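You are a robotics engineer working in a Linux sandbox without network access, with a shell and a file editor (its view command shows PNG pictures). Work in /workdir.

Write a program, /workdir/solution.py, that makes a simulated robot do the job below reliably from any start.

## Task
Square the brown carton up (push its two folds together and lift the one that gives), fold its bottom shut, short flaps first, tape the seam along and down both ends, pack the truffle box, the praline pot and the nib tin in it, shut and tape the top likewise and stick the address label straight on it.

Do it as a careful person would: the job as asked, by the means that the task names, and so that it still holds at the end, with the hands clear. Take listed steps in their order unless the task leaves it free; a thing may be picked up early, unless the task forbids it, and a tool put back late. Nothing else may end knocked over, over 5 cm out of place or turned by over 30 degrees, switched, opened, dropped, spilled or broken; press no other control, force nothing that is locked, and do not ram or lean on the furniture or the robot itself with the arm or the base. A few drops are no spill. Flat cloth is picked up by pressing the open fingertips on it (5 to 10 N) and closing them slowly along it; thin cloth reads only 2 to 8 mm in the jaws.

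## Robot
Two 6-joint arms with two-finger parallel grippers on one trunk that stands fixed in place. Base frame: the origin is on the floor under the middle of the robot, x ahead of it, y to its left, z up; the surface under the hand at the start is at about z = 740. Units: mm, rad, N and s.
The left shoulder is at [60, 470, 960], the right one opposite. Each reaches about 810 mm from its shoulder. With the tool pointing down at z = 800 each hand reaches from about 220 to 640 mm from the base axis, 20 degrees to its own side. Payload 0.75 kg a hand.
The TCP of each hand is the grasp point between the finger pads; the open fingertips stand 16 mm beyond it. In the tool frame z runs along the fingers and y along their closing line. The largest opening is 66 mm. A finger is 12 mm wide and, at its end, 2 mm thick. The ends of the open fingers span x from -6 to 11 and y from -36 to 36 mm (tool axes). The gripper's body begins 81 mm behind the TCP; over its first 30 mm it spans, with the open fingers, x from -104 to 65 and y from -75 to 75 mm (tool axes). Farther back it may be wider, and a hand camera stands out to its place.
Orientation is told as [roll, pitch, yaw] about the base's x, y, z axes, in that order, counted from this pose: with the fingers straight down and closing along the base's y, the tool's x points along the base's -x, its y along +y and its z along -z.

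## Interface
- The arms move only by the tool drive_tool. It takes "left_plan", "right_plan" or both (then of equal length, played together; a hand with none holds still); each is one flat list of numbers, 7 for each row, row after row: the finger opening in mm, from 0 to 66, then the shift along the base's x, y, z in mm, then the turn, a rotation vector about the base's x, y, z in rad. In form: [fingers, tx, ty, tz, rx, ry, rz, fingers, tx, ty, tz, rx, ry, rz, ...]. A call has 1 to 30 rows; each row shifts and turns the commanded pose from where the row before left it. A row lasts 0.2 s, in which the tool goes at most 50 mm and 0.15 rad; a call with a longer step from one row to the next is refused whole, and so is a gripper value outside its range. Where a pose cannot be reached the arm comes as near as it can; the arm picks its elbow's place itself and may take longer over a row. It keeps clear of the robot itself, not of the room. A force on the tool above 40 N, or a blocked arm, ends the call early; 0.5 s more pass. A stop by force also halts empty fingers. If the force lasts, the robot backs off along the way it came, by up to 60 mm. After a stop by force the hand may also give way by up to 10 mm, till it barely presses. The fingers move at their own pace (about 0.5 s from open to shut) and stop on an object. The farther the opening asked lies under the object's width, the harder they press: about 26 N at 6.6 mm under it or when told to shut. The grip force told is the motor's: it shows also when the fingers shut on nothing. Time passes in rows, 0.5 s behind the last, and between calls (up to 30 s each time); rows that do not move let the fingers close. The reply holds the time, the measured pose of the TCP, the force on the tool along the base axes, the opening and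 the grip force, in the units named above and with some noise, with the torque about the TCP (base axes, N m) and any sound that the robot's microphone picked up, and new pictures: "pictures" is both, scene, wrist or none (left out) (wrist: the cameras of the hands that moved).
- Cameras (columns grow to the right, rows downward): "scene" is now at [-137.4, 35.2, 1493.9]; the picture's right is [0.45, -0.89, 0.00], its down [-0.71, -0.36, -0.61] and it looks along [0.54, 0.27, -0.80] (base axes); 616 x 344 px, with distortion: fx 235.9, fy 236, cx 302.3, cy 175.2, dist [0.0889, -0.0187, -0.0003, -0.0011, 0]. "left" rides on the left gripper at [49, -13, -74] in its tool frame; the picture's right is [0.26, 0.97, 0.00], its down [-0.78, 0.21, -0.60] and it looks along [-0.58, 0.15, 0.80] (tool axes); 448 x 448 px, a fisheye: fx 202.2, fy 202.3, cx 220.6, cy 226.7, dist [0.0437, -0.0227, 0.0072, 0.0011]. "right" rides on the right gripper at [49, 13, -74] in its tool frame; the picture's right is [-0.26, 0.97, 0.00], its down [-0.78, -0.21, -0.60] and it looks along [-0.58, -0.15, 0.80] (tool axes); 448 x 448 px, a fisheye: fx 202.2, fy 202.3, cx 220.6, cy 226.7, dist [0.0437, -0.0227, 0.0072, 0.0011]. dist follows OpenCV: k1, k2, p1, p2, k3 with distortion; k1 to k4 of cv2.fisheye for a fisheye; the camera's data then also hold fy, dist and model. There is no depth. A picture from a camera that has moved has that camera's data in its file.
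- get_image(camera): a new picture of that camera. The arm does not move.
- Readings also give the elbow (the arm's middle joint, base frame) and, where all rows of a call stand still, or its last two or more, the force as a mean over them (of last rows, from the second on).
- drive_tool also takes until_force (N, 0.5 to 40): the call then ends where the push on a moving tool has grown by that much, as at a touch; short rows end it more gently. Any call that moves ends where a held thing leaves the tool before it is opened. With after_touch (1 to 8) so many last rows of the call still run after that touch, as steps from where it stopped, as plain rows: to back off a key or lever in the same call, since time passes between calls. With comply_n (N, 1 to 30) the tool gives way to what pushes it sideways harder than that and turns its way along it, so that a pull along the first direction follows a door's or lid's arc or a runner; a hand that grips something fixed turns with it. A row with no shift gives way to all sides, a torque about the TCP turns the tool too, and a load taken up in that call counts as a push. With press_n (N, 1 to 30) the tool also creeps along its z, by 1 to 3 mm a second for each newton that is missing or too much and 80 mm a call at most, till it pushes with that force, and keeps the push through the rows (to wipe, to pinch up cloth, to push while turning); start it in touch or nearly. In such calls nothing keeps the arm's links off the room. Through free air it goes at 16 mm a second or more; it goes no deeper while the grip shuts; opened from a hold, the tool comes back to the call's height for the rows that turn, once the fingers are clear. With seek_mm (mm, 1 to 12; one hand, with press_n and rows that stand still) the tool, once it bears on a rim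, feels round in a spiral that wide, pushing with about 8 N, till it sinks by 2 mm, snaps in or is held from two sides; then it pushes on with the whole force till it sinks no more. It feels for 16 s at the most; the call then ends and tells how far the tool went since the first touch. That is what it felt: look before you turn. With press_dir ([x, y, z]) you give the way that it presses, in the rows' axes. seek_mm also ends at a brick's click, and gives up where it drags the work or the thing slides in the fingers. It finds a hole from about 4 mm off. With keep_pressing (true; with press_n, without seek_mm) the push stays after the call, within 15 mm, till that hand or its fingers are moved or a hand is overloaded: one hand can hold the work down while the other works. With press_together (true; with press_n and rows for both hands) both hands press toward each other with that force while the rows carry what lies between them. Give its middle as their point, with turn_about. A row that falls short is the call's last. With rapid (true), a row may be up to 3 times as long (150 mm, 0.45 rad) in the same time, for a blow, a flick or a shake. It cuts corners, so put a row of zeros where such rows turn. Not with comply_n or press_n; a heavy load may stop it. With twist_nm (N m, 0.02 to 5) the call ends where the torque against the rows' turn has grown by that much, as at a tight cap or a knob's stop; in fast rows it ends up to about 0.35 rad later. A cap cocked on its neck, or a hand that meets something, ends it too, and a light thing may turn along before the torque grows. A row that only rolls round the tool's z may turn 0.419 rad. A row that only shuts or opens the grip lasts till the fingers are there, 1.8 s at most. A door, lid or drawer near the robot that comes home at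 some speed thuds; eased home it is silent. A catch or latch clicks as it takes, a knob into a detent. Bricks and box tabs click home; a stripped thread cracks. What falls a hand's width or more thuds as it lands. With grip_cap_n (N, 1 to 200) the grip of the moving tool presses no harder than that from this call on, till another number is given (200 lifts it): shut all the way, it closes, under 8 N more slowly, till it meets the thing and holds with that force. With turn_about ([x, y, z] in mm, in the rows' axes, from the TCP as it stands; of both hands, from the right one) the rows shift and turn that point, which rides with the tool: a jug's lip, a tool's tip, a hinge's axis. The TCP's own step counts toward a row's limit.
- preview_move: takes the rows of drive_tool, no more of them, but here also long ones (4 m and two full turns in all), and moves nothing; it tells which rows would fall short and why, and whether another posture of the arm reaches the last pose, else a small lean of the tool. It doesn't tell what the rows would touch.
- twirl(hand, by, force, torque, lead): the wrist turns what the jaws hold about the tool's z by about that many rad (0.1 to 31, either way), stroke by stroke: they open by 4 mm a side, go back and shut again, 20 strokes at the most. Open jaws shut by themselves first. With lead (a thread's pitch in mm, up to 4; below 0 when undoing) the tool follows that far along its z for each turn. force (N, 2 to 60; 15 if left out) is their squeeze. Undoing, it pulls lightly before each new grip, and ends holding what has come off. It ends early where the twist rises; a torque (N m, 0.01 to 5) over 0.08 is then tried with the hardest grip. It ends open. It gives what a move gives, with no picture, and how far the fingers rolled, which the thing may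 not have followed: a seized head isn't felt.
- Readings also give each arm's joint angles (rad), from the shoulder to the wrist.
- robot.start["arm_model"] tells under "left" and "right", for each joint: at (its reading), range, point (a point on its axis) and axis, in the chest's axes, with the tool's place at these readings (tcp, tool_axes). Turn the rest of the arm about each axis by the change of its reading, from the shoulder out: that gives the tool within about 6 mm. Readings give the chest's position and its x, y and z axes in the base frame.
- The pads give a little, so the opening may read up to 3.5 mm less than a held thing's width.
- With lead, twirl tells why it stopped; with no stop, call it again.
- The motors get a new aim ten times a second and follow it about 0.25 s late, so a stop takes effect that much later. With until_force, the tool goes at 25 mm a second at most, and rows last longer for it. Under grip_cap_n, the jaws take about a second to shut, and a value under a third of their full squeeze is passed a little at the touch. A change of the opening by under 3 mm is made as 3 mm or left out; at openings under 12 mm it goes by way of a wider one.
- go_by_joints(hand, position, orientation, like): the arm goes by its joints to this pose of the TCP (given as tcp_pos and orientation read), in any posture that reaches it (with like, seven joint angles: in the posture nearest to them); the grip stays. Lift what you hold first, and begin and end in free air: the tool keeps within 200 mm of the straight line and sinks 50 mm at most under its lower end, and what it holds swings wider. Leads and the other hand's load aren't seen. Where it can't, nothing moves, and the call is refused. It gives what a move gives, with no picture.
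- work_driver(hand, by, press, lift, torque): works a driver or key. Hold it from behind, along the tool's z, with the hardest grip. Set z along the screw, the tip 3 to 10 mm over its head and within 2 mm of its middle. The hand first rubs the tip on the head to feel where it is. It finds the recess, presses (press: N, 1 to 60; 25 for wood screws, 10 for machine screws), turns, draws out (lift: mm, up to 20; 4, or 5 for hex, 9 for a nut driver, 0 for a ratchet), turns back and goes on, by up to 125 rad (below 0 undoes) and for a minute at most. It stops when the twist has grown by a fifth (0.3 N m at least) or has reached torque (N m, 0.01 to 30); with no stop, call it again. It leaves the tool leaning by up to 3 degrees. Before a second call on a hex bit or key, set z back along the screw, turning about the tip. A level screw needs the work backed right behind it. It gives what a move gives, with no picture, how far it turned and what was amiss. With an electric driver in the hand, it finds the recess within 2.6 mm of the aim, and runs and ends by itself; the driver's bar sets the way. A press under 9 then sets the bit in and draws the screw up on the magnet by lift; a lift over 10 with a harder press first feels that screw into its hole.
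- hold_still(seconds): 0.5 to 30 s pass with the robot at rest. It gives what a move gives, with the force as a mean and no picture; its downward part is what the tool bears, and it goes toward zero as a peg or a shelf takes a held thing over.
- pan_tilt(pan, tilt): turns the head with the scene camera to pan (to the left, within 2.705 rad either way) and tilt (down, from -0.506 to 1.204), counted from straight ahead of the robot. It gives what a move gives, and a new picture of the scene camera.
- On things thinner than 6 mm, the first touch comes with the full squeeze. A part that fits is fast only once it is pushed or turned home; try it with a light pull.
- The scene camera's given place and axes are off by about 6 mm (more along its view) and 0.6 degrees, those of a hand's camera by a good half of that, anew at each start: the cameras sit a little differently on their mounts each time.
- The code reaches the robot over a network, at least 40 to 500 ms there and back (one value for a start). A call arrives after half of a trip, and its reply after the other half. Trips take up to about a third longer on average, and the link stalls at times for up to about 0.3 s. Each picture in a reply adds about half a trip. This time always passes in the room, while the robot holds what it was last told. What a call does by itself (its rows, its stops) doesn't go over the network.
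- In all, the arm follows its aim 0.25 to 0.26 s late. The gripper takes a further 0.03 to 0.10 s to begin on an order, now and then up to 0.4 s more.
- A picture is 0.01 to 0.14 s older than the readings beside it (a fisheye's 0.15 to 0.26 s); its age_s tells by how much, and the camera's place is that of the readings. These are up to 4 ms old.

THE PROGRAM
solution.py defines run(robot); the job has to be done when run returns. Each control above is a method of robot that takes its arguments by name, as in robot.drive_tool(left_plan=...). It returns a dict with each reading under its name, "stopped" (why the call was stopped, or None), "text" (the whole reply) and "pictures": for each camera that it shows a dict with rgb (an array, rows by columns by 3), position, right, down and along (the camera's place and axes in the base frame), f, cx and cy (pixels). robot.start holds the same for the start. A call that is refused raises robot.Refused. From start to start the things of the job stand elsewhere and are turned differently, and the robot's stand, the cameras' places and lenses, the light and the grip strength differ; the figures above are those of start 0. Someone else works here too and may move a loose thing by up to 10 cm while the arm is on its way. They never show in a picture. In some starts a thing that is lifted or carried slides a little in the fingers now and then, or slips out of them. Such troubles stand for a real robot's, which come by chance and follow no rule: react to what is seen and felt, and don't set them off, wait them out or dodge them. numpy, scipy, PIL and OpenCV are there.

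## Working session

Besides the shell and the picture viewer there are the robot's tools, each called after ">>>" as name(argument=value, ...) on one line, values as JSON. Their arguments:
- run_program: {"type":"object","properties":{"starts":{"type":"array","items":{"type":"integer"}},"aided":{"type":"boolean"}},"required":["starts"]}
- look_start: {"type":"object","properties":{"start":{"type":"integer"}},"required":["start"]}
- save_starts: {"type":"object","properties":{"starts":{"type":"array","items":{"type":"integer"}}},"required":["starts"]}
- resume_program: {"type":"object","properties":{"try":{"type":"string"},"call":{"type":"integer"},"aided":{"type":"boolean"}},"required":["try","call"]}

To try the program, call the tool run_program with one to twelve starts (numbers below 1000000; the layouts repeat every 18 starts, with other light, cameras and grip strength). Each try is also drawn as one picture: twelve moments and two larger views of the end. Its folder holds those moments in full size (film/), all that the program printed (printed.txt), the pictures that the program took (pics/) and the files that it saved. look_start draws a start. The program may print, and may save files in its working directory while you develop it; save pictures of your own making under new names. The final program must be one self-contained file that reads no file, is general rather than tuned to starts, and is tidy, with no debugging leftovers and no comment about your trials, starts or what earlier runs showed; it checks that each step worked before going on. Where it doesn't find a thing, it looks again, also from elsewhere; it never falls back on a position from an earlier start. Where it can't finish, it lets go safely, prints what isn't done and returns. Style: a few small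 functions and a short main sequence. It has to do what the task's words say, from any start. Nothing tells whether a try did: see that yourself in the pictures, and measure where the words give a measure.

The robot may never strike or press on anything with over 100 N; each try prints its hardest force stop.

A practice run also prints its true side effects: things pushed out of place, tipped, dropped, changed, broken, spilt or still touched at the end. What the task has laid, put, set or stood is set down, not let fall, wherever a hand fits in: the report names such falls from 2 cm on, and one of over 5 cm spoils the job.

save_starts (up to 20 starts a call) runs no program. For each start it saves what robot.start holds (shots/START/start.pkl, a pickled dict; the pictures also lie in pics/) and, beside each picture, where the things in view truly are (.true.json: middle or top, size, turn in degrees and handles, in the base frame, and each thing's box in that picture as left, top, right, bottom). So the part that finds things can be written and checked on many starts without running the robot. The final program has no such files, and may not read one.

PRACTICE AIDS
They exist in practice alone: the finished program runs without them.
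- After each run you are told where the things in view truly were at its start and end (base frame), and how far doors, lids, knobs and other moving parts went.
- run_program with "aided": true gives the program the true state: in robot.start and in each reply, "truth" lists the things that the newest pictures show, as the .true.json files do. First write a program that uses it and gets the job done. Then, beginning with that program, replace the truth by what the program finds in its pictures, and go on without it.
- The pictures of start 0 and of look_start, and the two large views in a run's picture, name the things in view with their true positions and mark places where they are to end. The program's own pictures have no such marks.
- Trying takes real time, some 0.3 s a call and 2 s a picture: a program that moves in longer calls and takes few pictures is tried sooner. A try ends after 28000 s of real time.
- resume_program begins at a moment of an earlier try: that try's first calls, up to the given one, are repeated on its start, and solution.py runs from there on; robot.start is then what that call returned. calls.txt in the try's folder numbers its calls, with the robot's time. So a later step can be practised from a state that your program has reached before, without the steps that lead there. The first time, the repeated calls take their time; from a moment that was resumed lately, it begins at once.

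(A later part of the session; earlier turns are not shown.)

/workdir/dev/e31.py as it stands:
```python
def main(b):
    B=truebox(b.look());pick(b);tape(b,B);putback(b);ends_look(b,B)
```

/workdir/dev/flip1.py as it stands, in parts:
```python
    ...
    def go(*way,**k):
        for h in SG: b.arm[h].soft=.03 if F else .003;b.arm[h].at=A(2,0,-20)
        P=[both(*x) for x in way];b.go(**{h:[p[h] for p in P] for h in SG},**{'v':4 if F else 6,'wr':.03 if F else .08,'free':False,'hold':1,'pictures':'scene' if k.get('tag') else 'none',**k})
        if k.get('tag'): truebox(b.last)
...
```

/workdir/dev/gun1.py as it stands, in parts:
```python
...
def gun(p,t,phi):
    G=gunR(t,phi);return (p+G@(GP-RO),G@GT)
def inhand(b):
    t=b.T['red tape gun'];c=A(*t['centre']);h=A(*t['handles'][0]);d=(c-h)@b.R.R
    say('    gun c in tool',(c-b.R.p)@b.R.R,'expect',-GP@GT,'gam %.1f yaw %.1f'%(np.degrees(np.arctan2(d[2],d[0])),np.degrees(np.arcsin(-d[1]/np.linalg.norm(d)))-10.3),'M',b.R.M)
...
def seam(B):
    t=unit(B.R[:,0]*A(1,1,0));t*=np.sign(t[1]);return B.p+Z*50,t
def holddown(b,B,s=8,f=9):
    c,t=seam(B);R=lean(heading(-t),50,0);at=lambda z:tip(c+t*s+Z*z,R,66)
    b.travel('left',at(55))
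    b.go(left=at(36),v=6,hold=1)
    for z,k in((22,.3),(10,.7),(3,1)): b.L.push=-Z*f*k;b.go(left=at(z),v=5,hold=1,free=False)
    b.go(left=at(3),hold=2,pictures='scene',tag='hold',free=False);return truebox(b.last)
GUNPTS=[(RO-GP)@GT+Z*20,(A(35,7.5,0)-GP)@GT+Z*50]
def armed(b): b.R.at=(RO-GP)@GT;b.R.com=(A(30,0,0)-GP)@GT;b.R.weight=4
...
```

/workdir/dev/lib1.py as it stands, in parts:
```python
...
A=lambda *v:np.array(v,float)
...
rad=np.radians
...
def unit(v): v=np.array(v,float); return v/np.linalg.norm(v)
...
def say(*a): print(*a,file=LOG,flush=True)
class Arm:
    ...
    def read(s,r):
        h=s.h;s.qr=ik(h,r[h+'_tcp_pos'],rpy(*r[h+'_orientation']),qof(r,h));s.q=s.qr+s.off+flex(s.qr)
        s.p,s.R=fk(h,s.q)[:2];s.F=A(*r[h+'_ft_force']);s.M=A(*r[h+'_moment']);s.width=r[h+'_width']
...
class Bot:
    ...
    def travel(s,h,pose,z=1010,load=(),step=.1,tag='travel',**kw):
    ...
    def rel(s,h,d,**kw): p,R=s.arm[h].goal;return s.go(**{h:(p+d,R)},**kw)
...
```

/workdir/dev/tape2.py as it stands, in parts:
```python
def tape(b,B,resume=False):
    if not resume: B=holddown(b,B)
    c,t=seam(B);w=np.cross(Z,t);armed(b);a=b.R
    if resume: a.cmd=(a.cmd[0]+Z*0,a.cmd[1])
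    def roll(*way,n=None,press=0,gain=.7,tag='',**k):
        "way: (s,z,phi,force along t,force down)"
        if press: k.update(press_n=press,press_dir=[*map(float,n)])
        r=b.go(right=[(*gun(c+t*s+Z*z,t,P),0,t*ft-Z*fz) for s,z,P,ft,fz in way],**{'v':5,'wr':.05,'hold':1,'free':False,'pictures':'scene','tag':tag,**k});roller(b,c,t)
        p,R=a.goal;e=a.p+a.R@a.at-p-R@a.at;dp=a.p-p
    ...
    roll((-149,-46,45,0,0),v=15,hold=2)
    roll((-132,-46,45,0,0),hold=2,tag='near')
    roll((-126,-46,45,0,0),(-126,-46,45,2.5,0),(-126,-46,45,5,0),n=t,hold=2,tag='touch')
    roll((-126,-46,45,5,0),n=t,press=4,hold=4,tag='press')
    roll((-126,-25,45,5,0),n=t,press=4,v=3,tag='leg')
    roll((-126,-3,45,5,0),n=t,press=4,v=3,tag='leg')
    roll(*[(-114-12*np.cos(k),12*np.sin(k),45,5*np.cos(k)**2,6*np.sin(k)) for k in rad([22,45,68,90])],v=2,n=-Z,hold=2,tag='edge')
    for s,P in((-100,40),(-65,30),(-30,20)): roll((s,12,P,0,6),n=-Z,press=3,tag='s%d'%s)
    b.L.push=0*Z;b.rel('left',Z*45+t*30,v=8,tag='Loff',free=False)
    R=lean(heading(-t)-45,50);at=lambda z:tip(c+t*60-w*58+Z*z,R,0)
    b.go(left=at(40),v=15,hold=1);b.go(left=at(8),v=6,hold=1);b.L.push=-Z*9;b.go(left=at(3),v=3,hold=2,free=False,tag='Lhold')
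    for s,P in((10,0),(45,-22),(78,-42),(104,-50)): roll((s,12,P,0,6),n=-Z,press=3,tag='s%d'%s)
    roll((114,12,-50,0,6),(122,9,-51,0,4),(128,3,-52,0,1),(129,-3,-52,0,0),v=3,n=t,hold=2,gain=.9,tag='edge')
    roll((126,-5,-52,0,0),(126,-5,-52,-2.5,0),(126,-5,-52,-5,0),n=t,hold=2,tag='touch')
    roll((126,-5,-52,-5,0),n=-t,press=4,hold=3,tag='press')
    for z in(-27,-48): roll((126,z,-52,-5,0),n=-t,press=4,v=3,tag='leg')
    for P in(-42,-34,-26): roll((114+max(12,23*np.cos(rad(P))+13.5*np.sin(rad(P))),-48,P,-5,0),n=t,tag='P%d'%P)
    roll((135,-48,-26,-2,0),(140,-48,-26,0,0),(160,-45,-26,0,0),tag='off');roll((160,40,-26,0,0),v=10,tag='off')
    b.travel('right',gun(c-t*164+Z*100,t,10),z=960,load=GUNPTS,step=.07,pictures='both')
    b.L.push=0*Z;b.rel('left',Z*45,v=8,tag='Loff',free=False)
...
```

View /tmp/m.png

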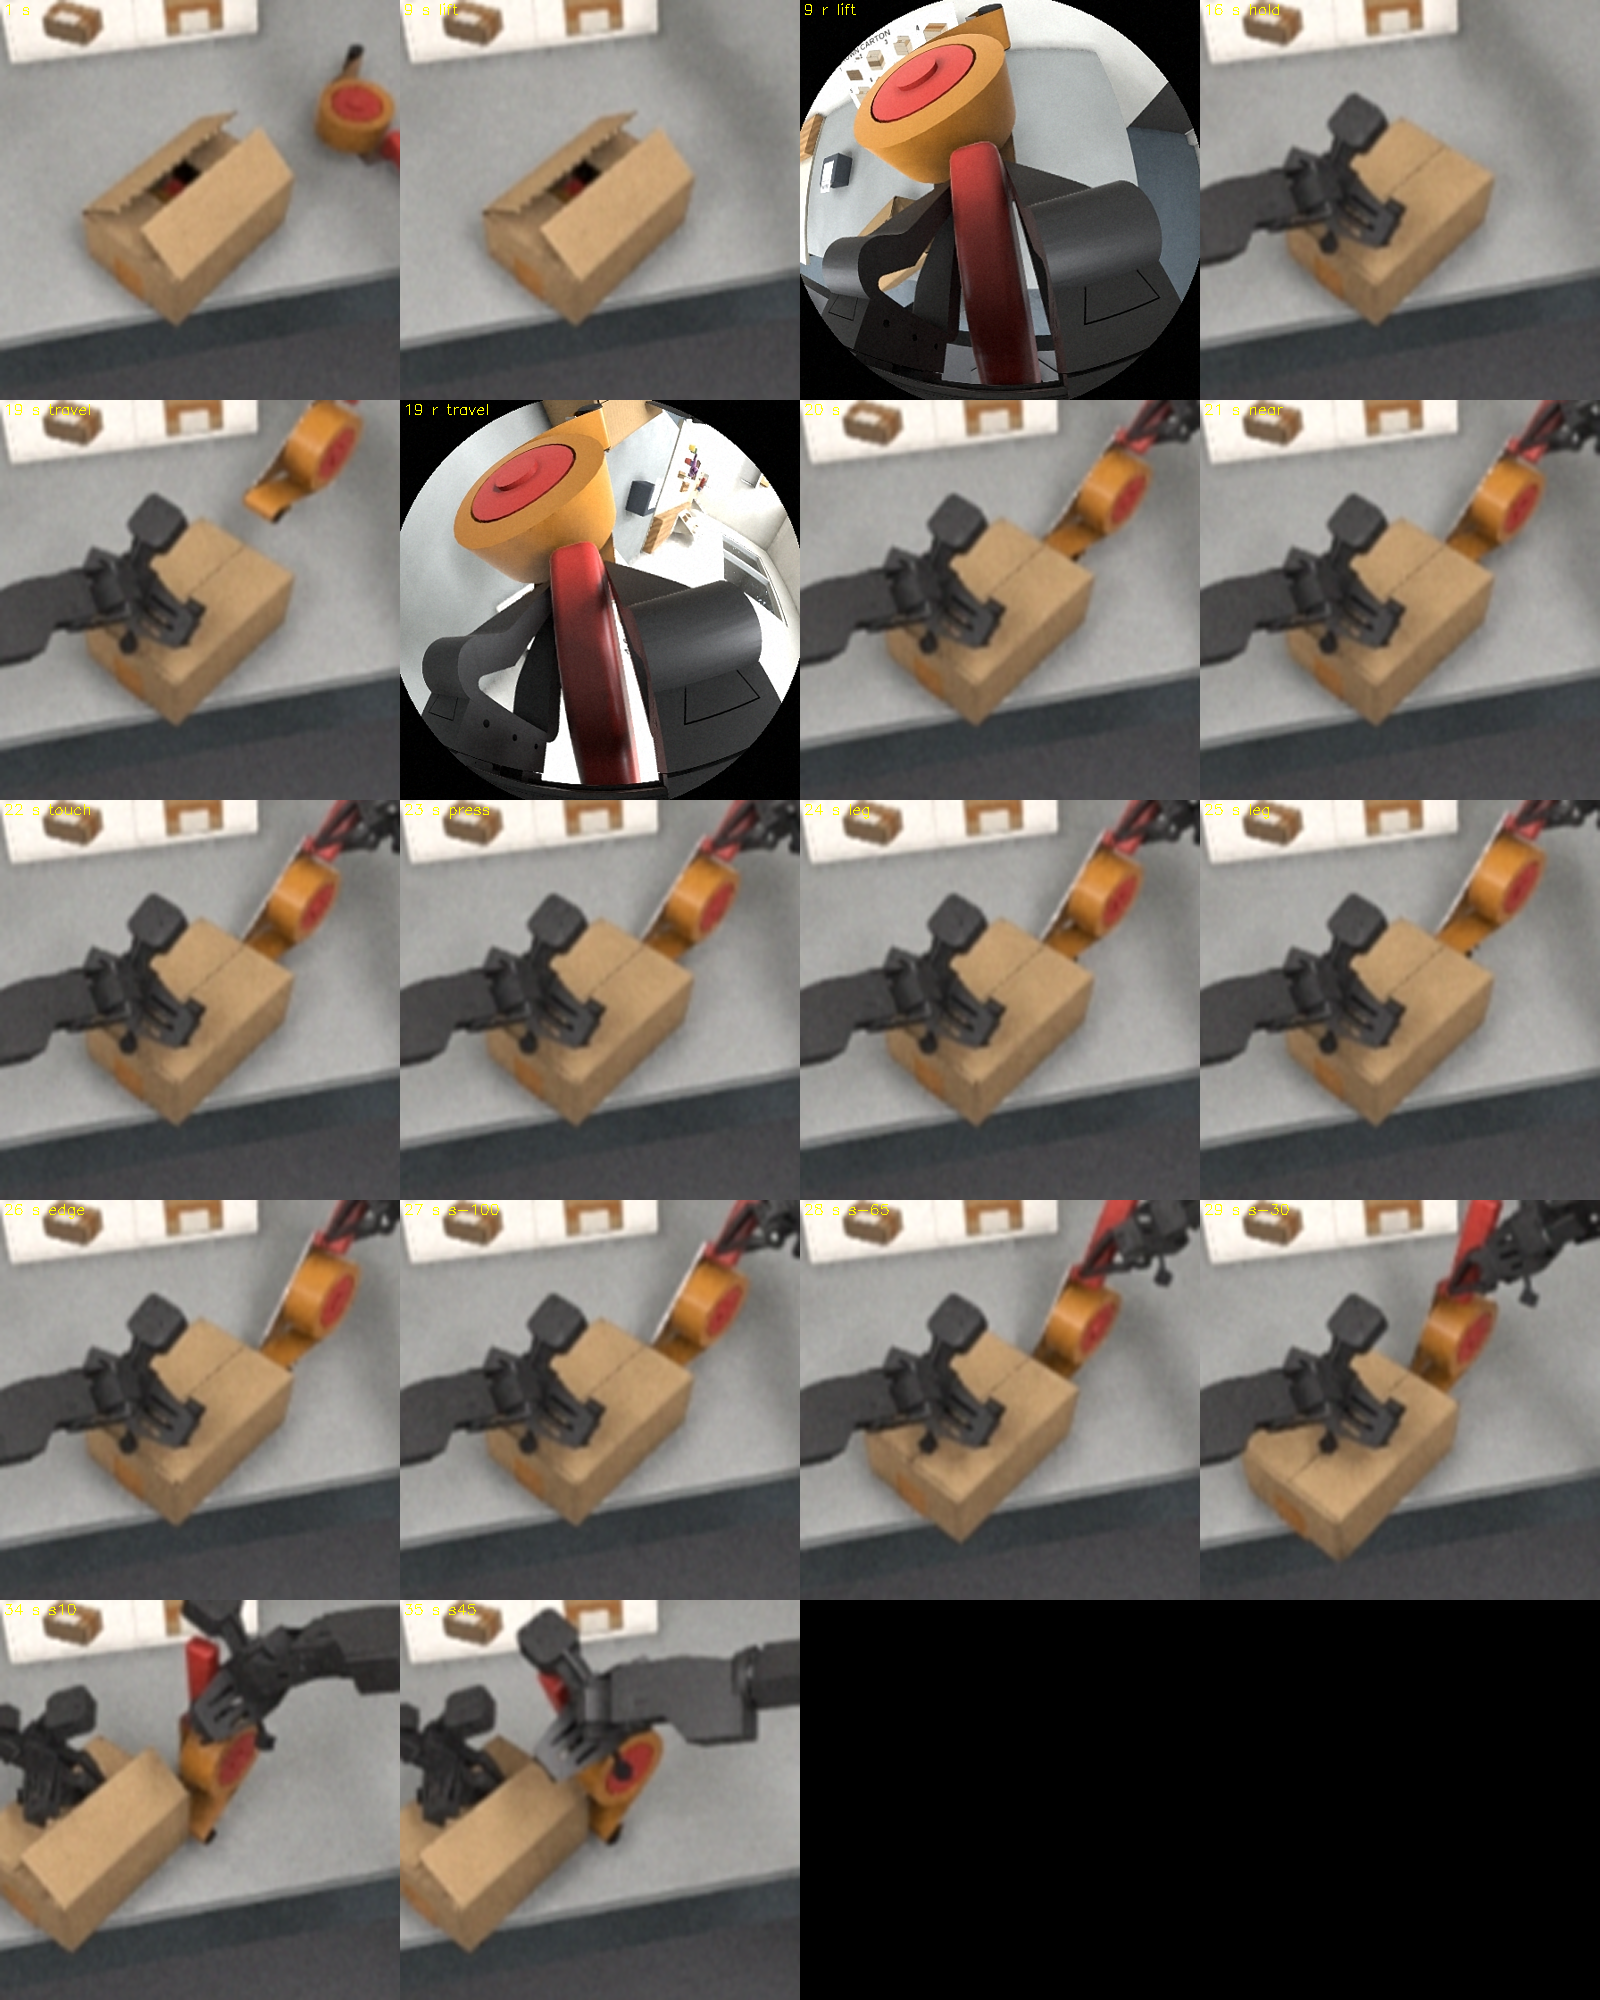

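```bash
cd /workdir
python3 - <<'E'
s=open('/workdir/dev/tape2.py').read()
a=s.index('def tape(');b=s.index("    b.L.push=0*Z;b.rel('left',Z*45+t*30")
s='''def seenroller(b,c,t):
    g=b.T['red tape gun'];w=np.cross(Z,t);C=A(*g['centre']);d=unit(C-A(*g['handles'][0]));a=np.arctan2(d@t,-d[2])+rad(10.3)
    r=A((C-c)@t,C[2]-c[2])+141.5*A(np.sin(a),-np.cos(a))+51*A(np.cos(a),np.sin(a));lat=(C-c)@w+141*d@w
    say('    phi %.0f s,z %s lat %.1f M %.2f'%(np.degrees(a),r.round(0),lat,b.R.M@w));return c+t*r[0]+Z*r[1]+w*lat
def tape(b,B):
    B=holddown(b,B)
    c,t=seam(B);w=np.cross(Z,t);armed(b);a=b.R
    def roll(*way,n=0*Z,press=0,gain=.8,tag='',**k):
        "way: (s,z,phi,force along t,force down)"
        if press: k.update(press_n=press,press_dir=[*map(float,n)])
        r=b.go(right=[(*gun(c+t*s+Z*z,t,P),0,t*ft-Z*fz) for s,z,P,ft,fz in way],**{'v':5,'wr':.05,'hold':1,'free':False,'pictures':'both','tag':tag,**k})
        e=0*Z if DRY else seenroller(b,c,t)-c-t*way[-1][0]-Z*way[-1][1];assert np.linalg.norm(e)<30
        a.cmd=(a.cmd[0]+gain*(e-n*(n@e)),a.cmd[1]);return e
    b.travel('right',gun(c-t*164+Z*10,t,50),z=930,load=GUNPTS,step=.07,pictures='both');inhand(b)
    roll((-149,-32,54,0,0),v=15,hold=2)
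    roll((-132,-32,54,0,0),hold=2,tag='near')
    roll((-126,-32,54,0,0),(-126,-32,54,2,0),(-126,-32,54,4,0),n=t,hold=2,tag='touch')
    roll((-126,-32,54,4,0),n=t,press=4,hold=4,tag='press')
    for z,P in((-18,50),(-4,46)): roll((-126,z,P,4,0),n=t,press=4,v=3,tag='leg')
    roll((-126,0,45,2,0),(-126,8,44,0,0),(-122,17,43,0,0),v=3,hold=2,tag='edge')
    roll((-106,16,42,0,0),v=3,hold=2,tag='edge')
    roll((-106,12,42,0,0),(-106,12,42,0,2.5),(-106,12,42,0,5),n=-Z,hold=2,tag='touch')
    for s,P in((-95,38),(-65,30),(-30,20)): roll((s,12,P,0,5),n=-Z,press=3,tag='s%d'%s)
'''+s[b:]
a=s.index("    for s,P in((10,0)");b=s.index("    b.travel('right',gun(c-t*164+Z*100")
s=s[:a]+'''    for s,P in((10,0),(45,-22),(78,-42),(106,-50)): roll((s,12,P,0,5),n=-Z,press=3,tag='s%d'%s)
    roll((113,12,-50,0,4),(120,11,-51,0,2),(128,7,-52,0,0),(130,0,-52,0,0),v=3,hold=2,tag='edge')
    roll((127,-5,-52,0,0),(126,-5,-52,-2,0),(126,-5,-52,-4,0),n=t,hold=2,tag='touch')
    roll((126,-5,-52,-4,0),n=-t,press=4,hold=4,tag='press')
    for z in(-24,-42): roll((126,z,-52,-4,0),n=-t,press=4,v=3,tag='leg')
    for P in(-42,-34,-26): roll((114+max(12,23*np.cos(rad(P))+13.5*np.sin(rad(P))),-42,P,-4,0),n=t,tag='P%d'%P)
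    roll((135,-42,-26,-2,0),(140,-42,-26,0,0),(160,-40,-26,0,0),tag='off');roll((160,40,-26,0,0),v=10,tag='off')
'''+s[b:]
open('/workdir/dev/tape2.py','w').write(s)
E
cat dev/box1.py dev/stand1.py dev/fold1.py dev/gun1.py dev/tape2.py dev/flip1.py dev/e31.py | dev/mk.sh; python3 dev/dry.py 055 -1
```

```text
ok
```

```bash
cd /workdir && ls dev && cat dev/tape2.py && cat dev/e31.py
```

```text
box1.py
cam.py
dry.py
e1.py
e10.py
e11.py
e12.py
e13.py
e14.py
e15.py
e16.py
e17.py
e18.py
e19.py
e2.py
e20.py
e21.py
e22.py
e23.py
e24.py
e25.py
e26.py
e27.py
e28.py
e29.py
e3.py
e30.py
e31.py
e32.py
e4.py
e5.py
e6.py
e7.py
e8.py
e9.py
fit0.py
fit1.py
flip1.py
fold1.py
gun1.py
layouts.py
lb.sh
lg.sh
lib0.py
lib1.py
lt.sh
mk.sh
mont.py
open1.py
pack1.py
plot.py
pnp0.py
servo0.py
servo1.py
show.py
stand1.py
tape1.py
tape2.py
tc.py
top1.py
tumble1.py
zl.py
def seenroller(b,c,t):
    g=b.T['red tape gun'];w=np.cross(Z,t);C=A(*g['centre']);d=unit(C-A(*g['handles'][0]));a=np.arctan2(d@t,-d[2])+rad(10.3)
    r=A((C-c)@t,C[2]-c[2])+141.5*A(np.sin(a),-np.cos(a))+51*A(np.cos(a),np.sin(a));lat=(C-c)@w+141*d@w
    say('    phi %.0f s,z %s lat %.1f M %.2f'%(np.degrees(a),r.round(0),lat,b.R.M@w));return c+t*r[0]+Z*r[1]+w*lat
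def tape(b,B):
    B=holddown(b,B)
    c,t=seam(B);w=np.cross(Z,t);armed(b);a=b.R
    def roll(*way,n=0*Z,press=0,gain=.8,tag='',**k):
        "way: (s,z,phi,force along t,force down)"
        if press: k.update(press_n=press,press_dir=[*map(float,n)])
        r=b.go(right=[(*gun(c+t*s+Z*z,t,P),0,t*ft-Z*fz) for s,z,P,ft,fz in way],**{'v':5,'wr':.05,'hold':1,'free':False,'pictures':'both','tag':tag,**k})
        e=0*Z if DRY else seenroller(b,c,t)-c-t*way[-1][0]-Z*way[-1][1];assert np.linalg.norm(e)<30
        a.cmd=(a.cmd[0]+gain*(e-n*(n@e)),a.cmd[1]);return e
    b.travel('right',gun(c-t*164+Z*10,t,50),z=930,load=GUNPTS,step=.07,pictures='both');inhand(b)
    roll((-149,-32,54,0,0),v=15,hold=2)
    roll((-132,-32,54,0,0),hold=2,tag='near')
    roll((-126,-32,54,0,0),(-126,-32,54,2,0),(-126,-32,54,4,0),n=t,hold=2,tag='touch')
    roll((-126,-32,54,4,0),n=t,press=4,hold=4,tag='press')
    for z,P in((-18,50),(-4,46)): roll((-126,z,P,4,0),n=t,press=4,v=3,tag='leg')
    roll((-126,0,45,2,0),(-126,8,44,0,0),(-122,17,43,0,0),v=3,hold=2,tag='edge')
    roll((-106,16,42,0,0),v=3,hold=2,tag='edge')
    roll((-106,12,42,0,0),(-106,12,42,0,2.5),(-106,12,42,0,5),n=-Z,hold=2,tag='touch')
    for s,P in((-95,38),(-65,30),(-30,20)): roll((s,12,P,0,5),n=-Z,press=3,tag='s%d'%s)
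    b.L.push=0*Z;b.rel('left',Z*45+t*30,v=8,tag='Loff',free=False)
    R=lean(heading(-t)-45,50);at=lambda z:tip(c+t*60-w*58+Z*z,R,0)
    b.go(left=at(40),v=15,hold=1);b.go(left=at(8),v=6,hold=1);b.L.push=-Z*9;b.go(left=at(3),v=3,hold=2,free=False,tag='Lhold')
    for s,P in((10,0),(45,-22),(78,-42),(106,-50)): roll((s,12,P,0,5),n=-Z,press=3,tag='s%d'%s)
    roll((113,12,-50,0,4),(120,11,-51,0,2),(128,7,-52,0,0),(130,0,-52,0,0),v=3,hold=2,tag='edge')
    roll((127,-5,-52,0,0),(126,-5,-52,-2,0),(126,-5,-52,-4,0),n=t,hold=2,tag='touch')
    roll((126,-5,-52,-4,0),n=-t,press=4,hold=4,tag='press')
    for z in(-24,-42): roll((126,z,-52,-4,0),n=-t,press=4,v=3,tag='leg')
    for P in(-42,-34,-26): roll((114+max(12,23*np.cos(rad(P))+13.5*np.sin(rad(P))),-42,P,-4,0),n=t,tag='P%d'%P)
    roll((135,-42,-26,-2,0),(140,-42,-26,0,0),(160,-40,-26,0,0),tag='off');roll((160,40,-26,0,0),v=10,tag='off')
    b.travel('right',gun(c-t*164+Z*100,t,10),z=960,load=GUNPTS,step=.07,pictures='both')
    b.L.push=0*Z;b.rel('left',Z*45,v=8,tag='Loff',free=False)
def ends_look(b,B):
    c,t=seam(B)
    for h in SG:
        d=t*SG[h];b.travel(h,(c-d*190+Z*45,lean(heading(d)+(15 if h=='left' else 0),35),66),z=900,pictures='both',tag='end')
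def main(b):
    B=truebox(b.look());pick(b);tape(b,B);putback(b);ends_look(b,B)
```

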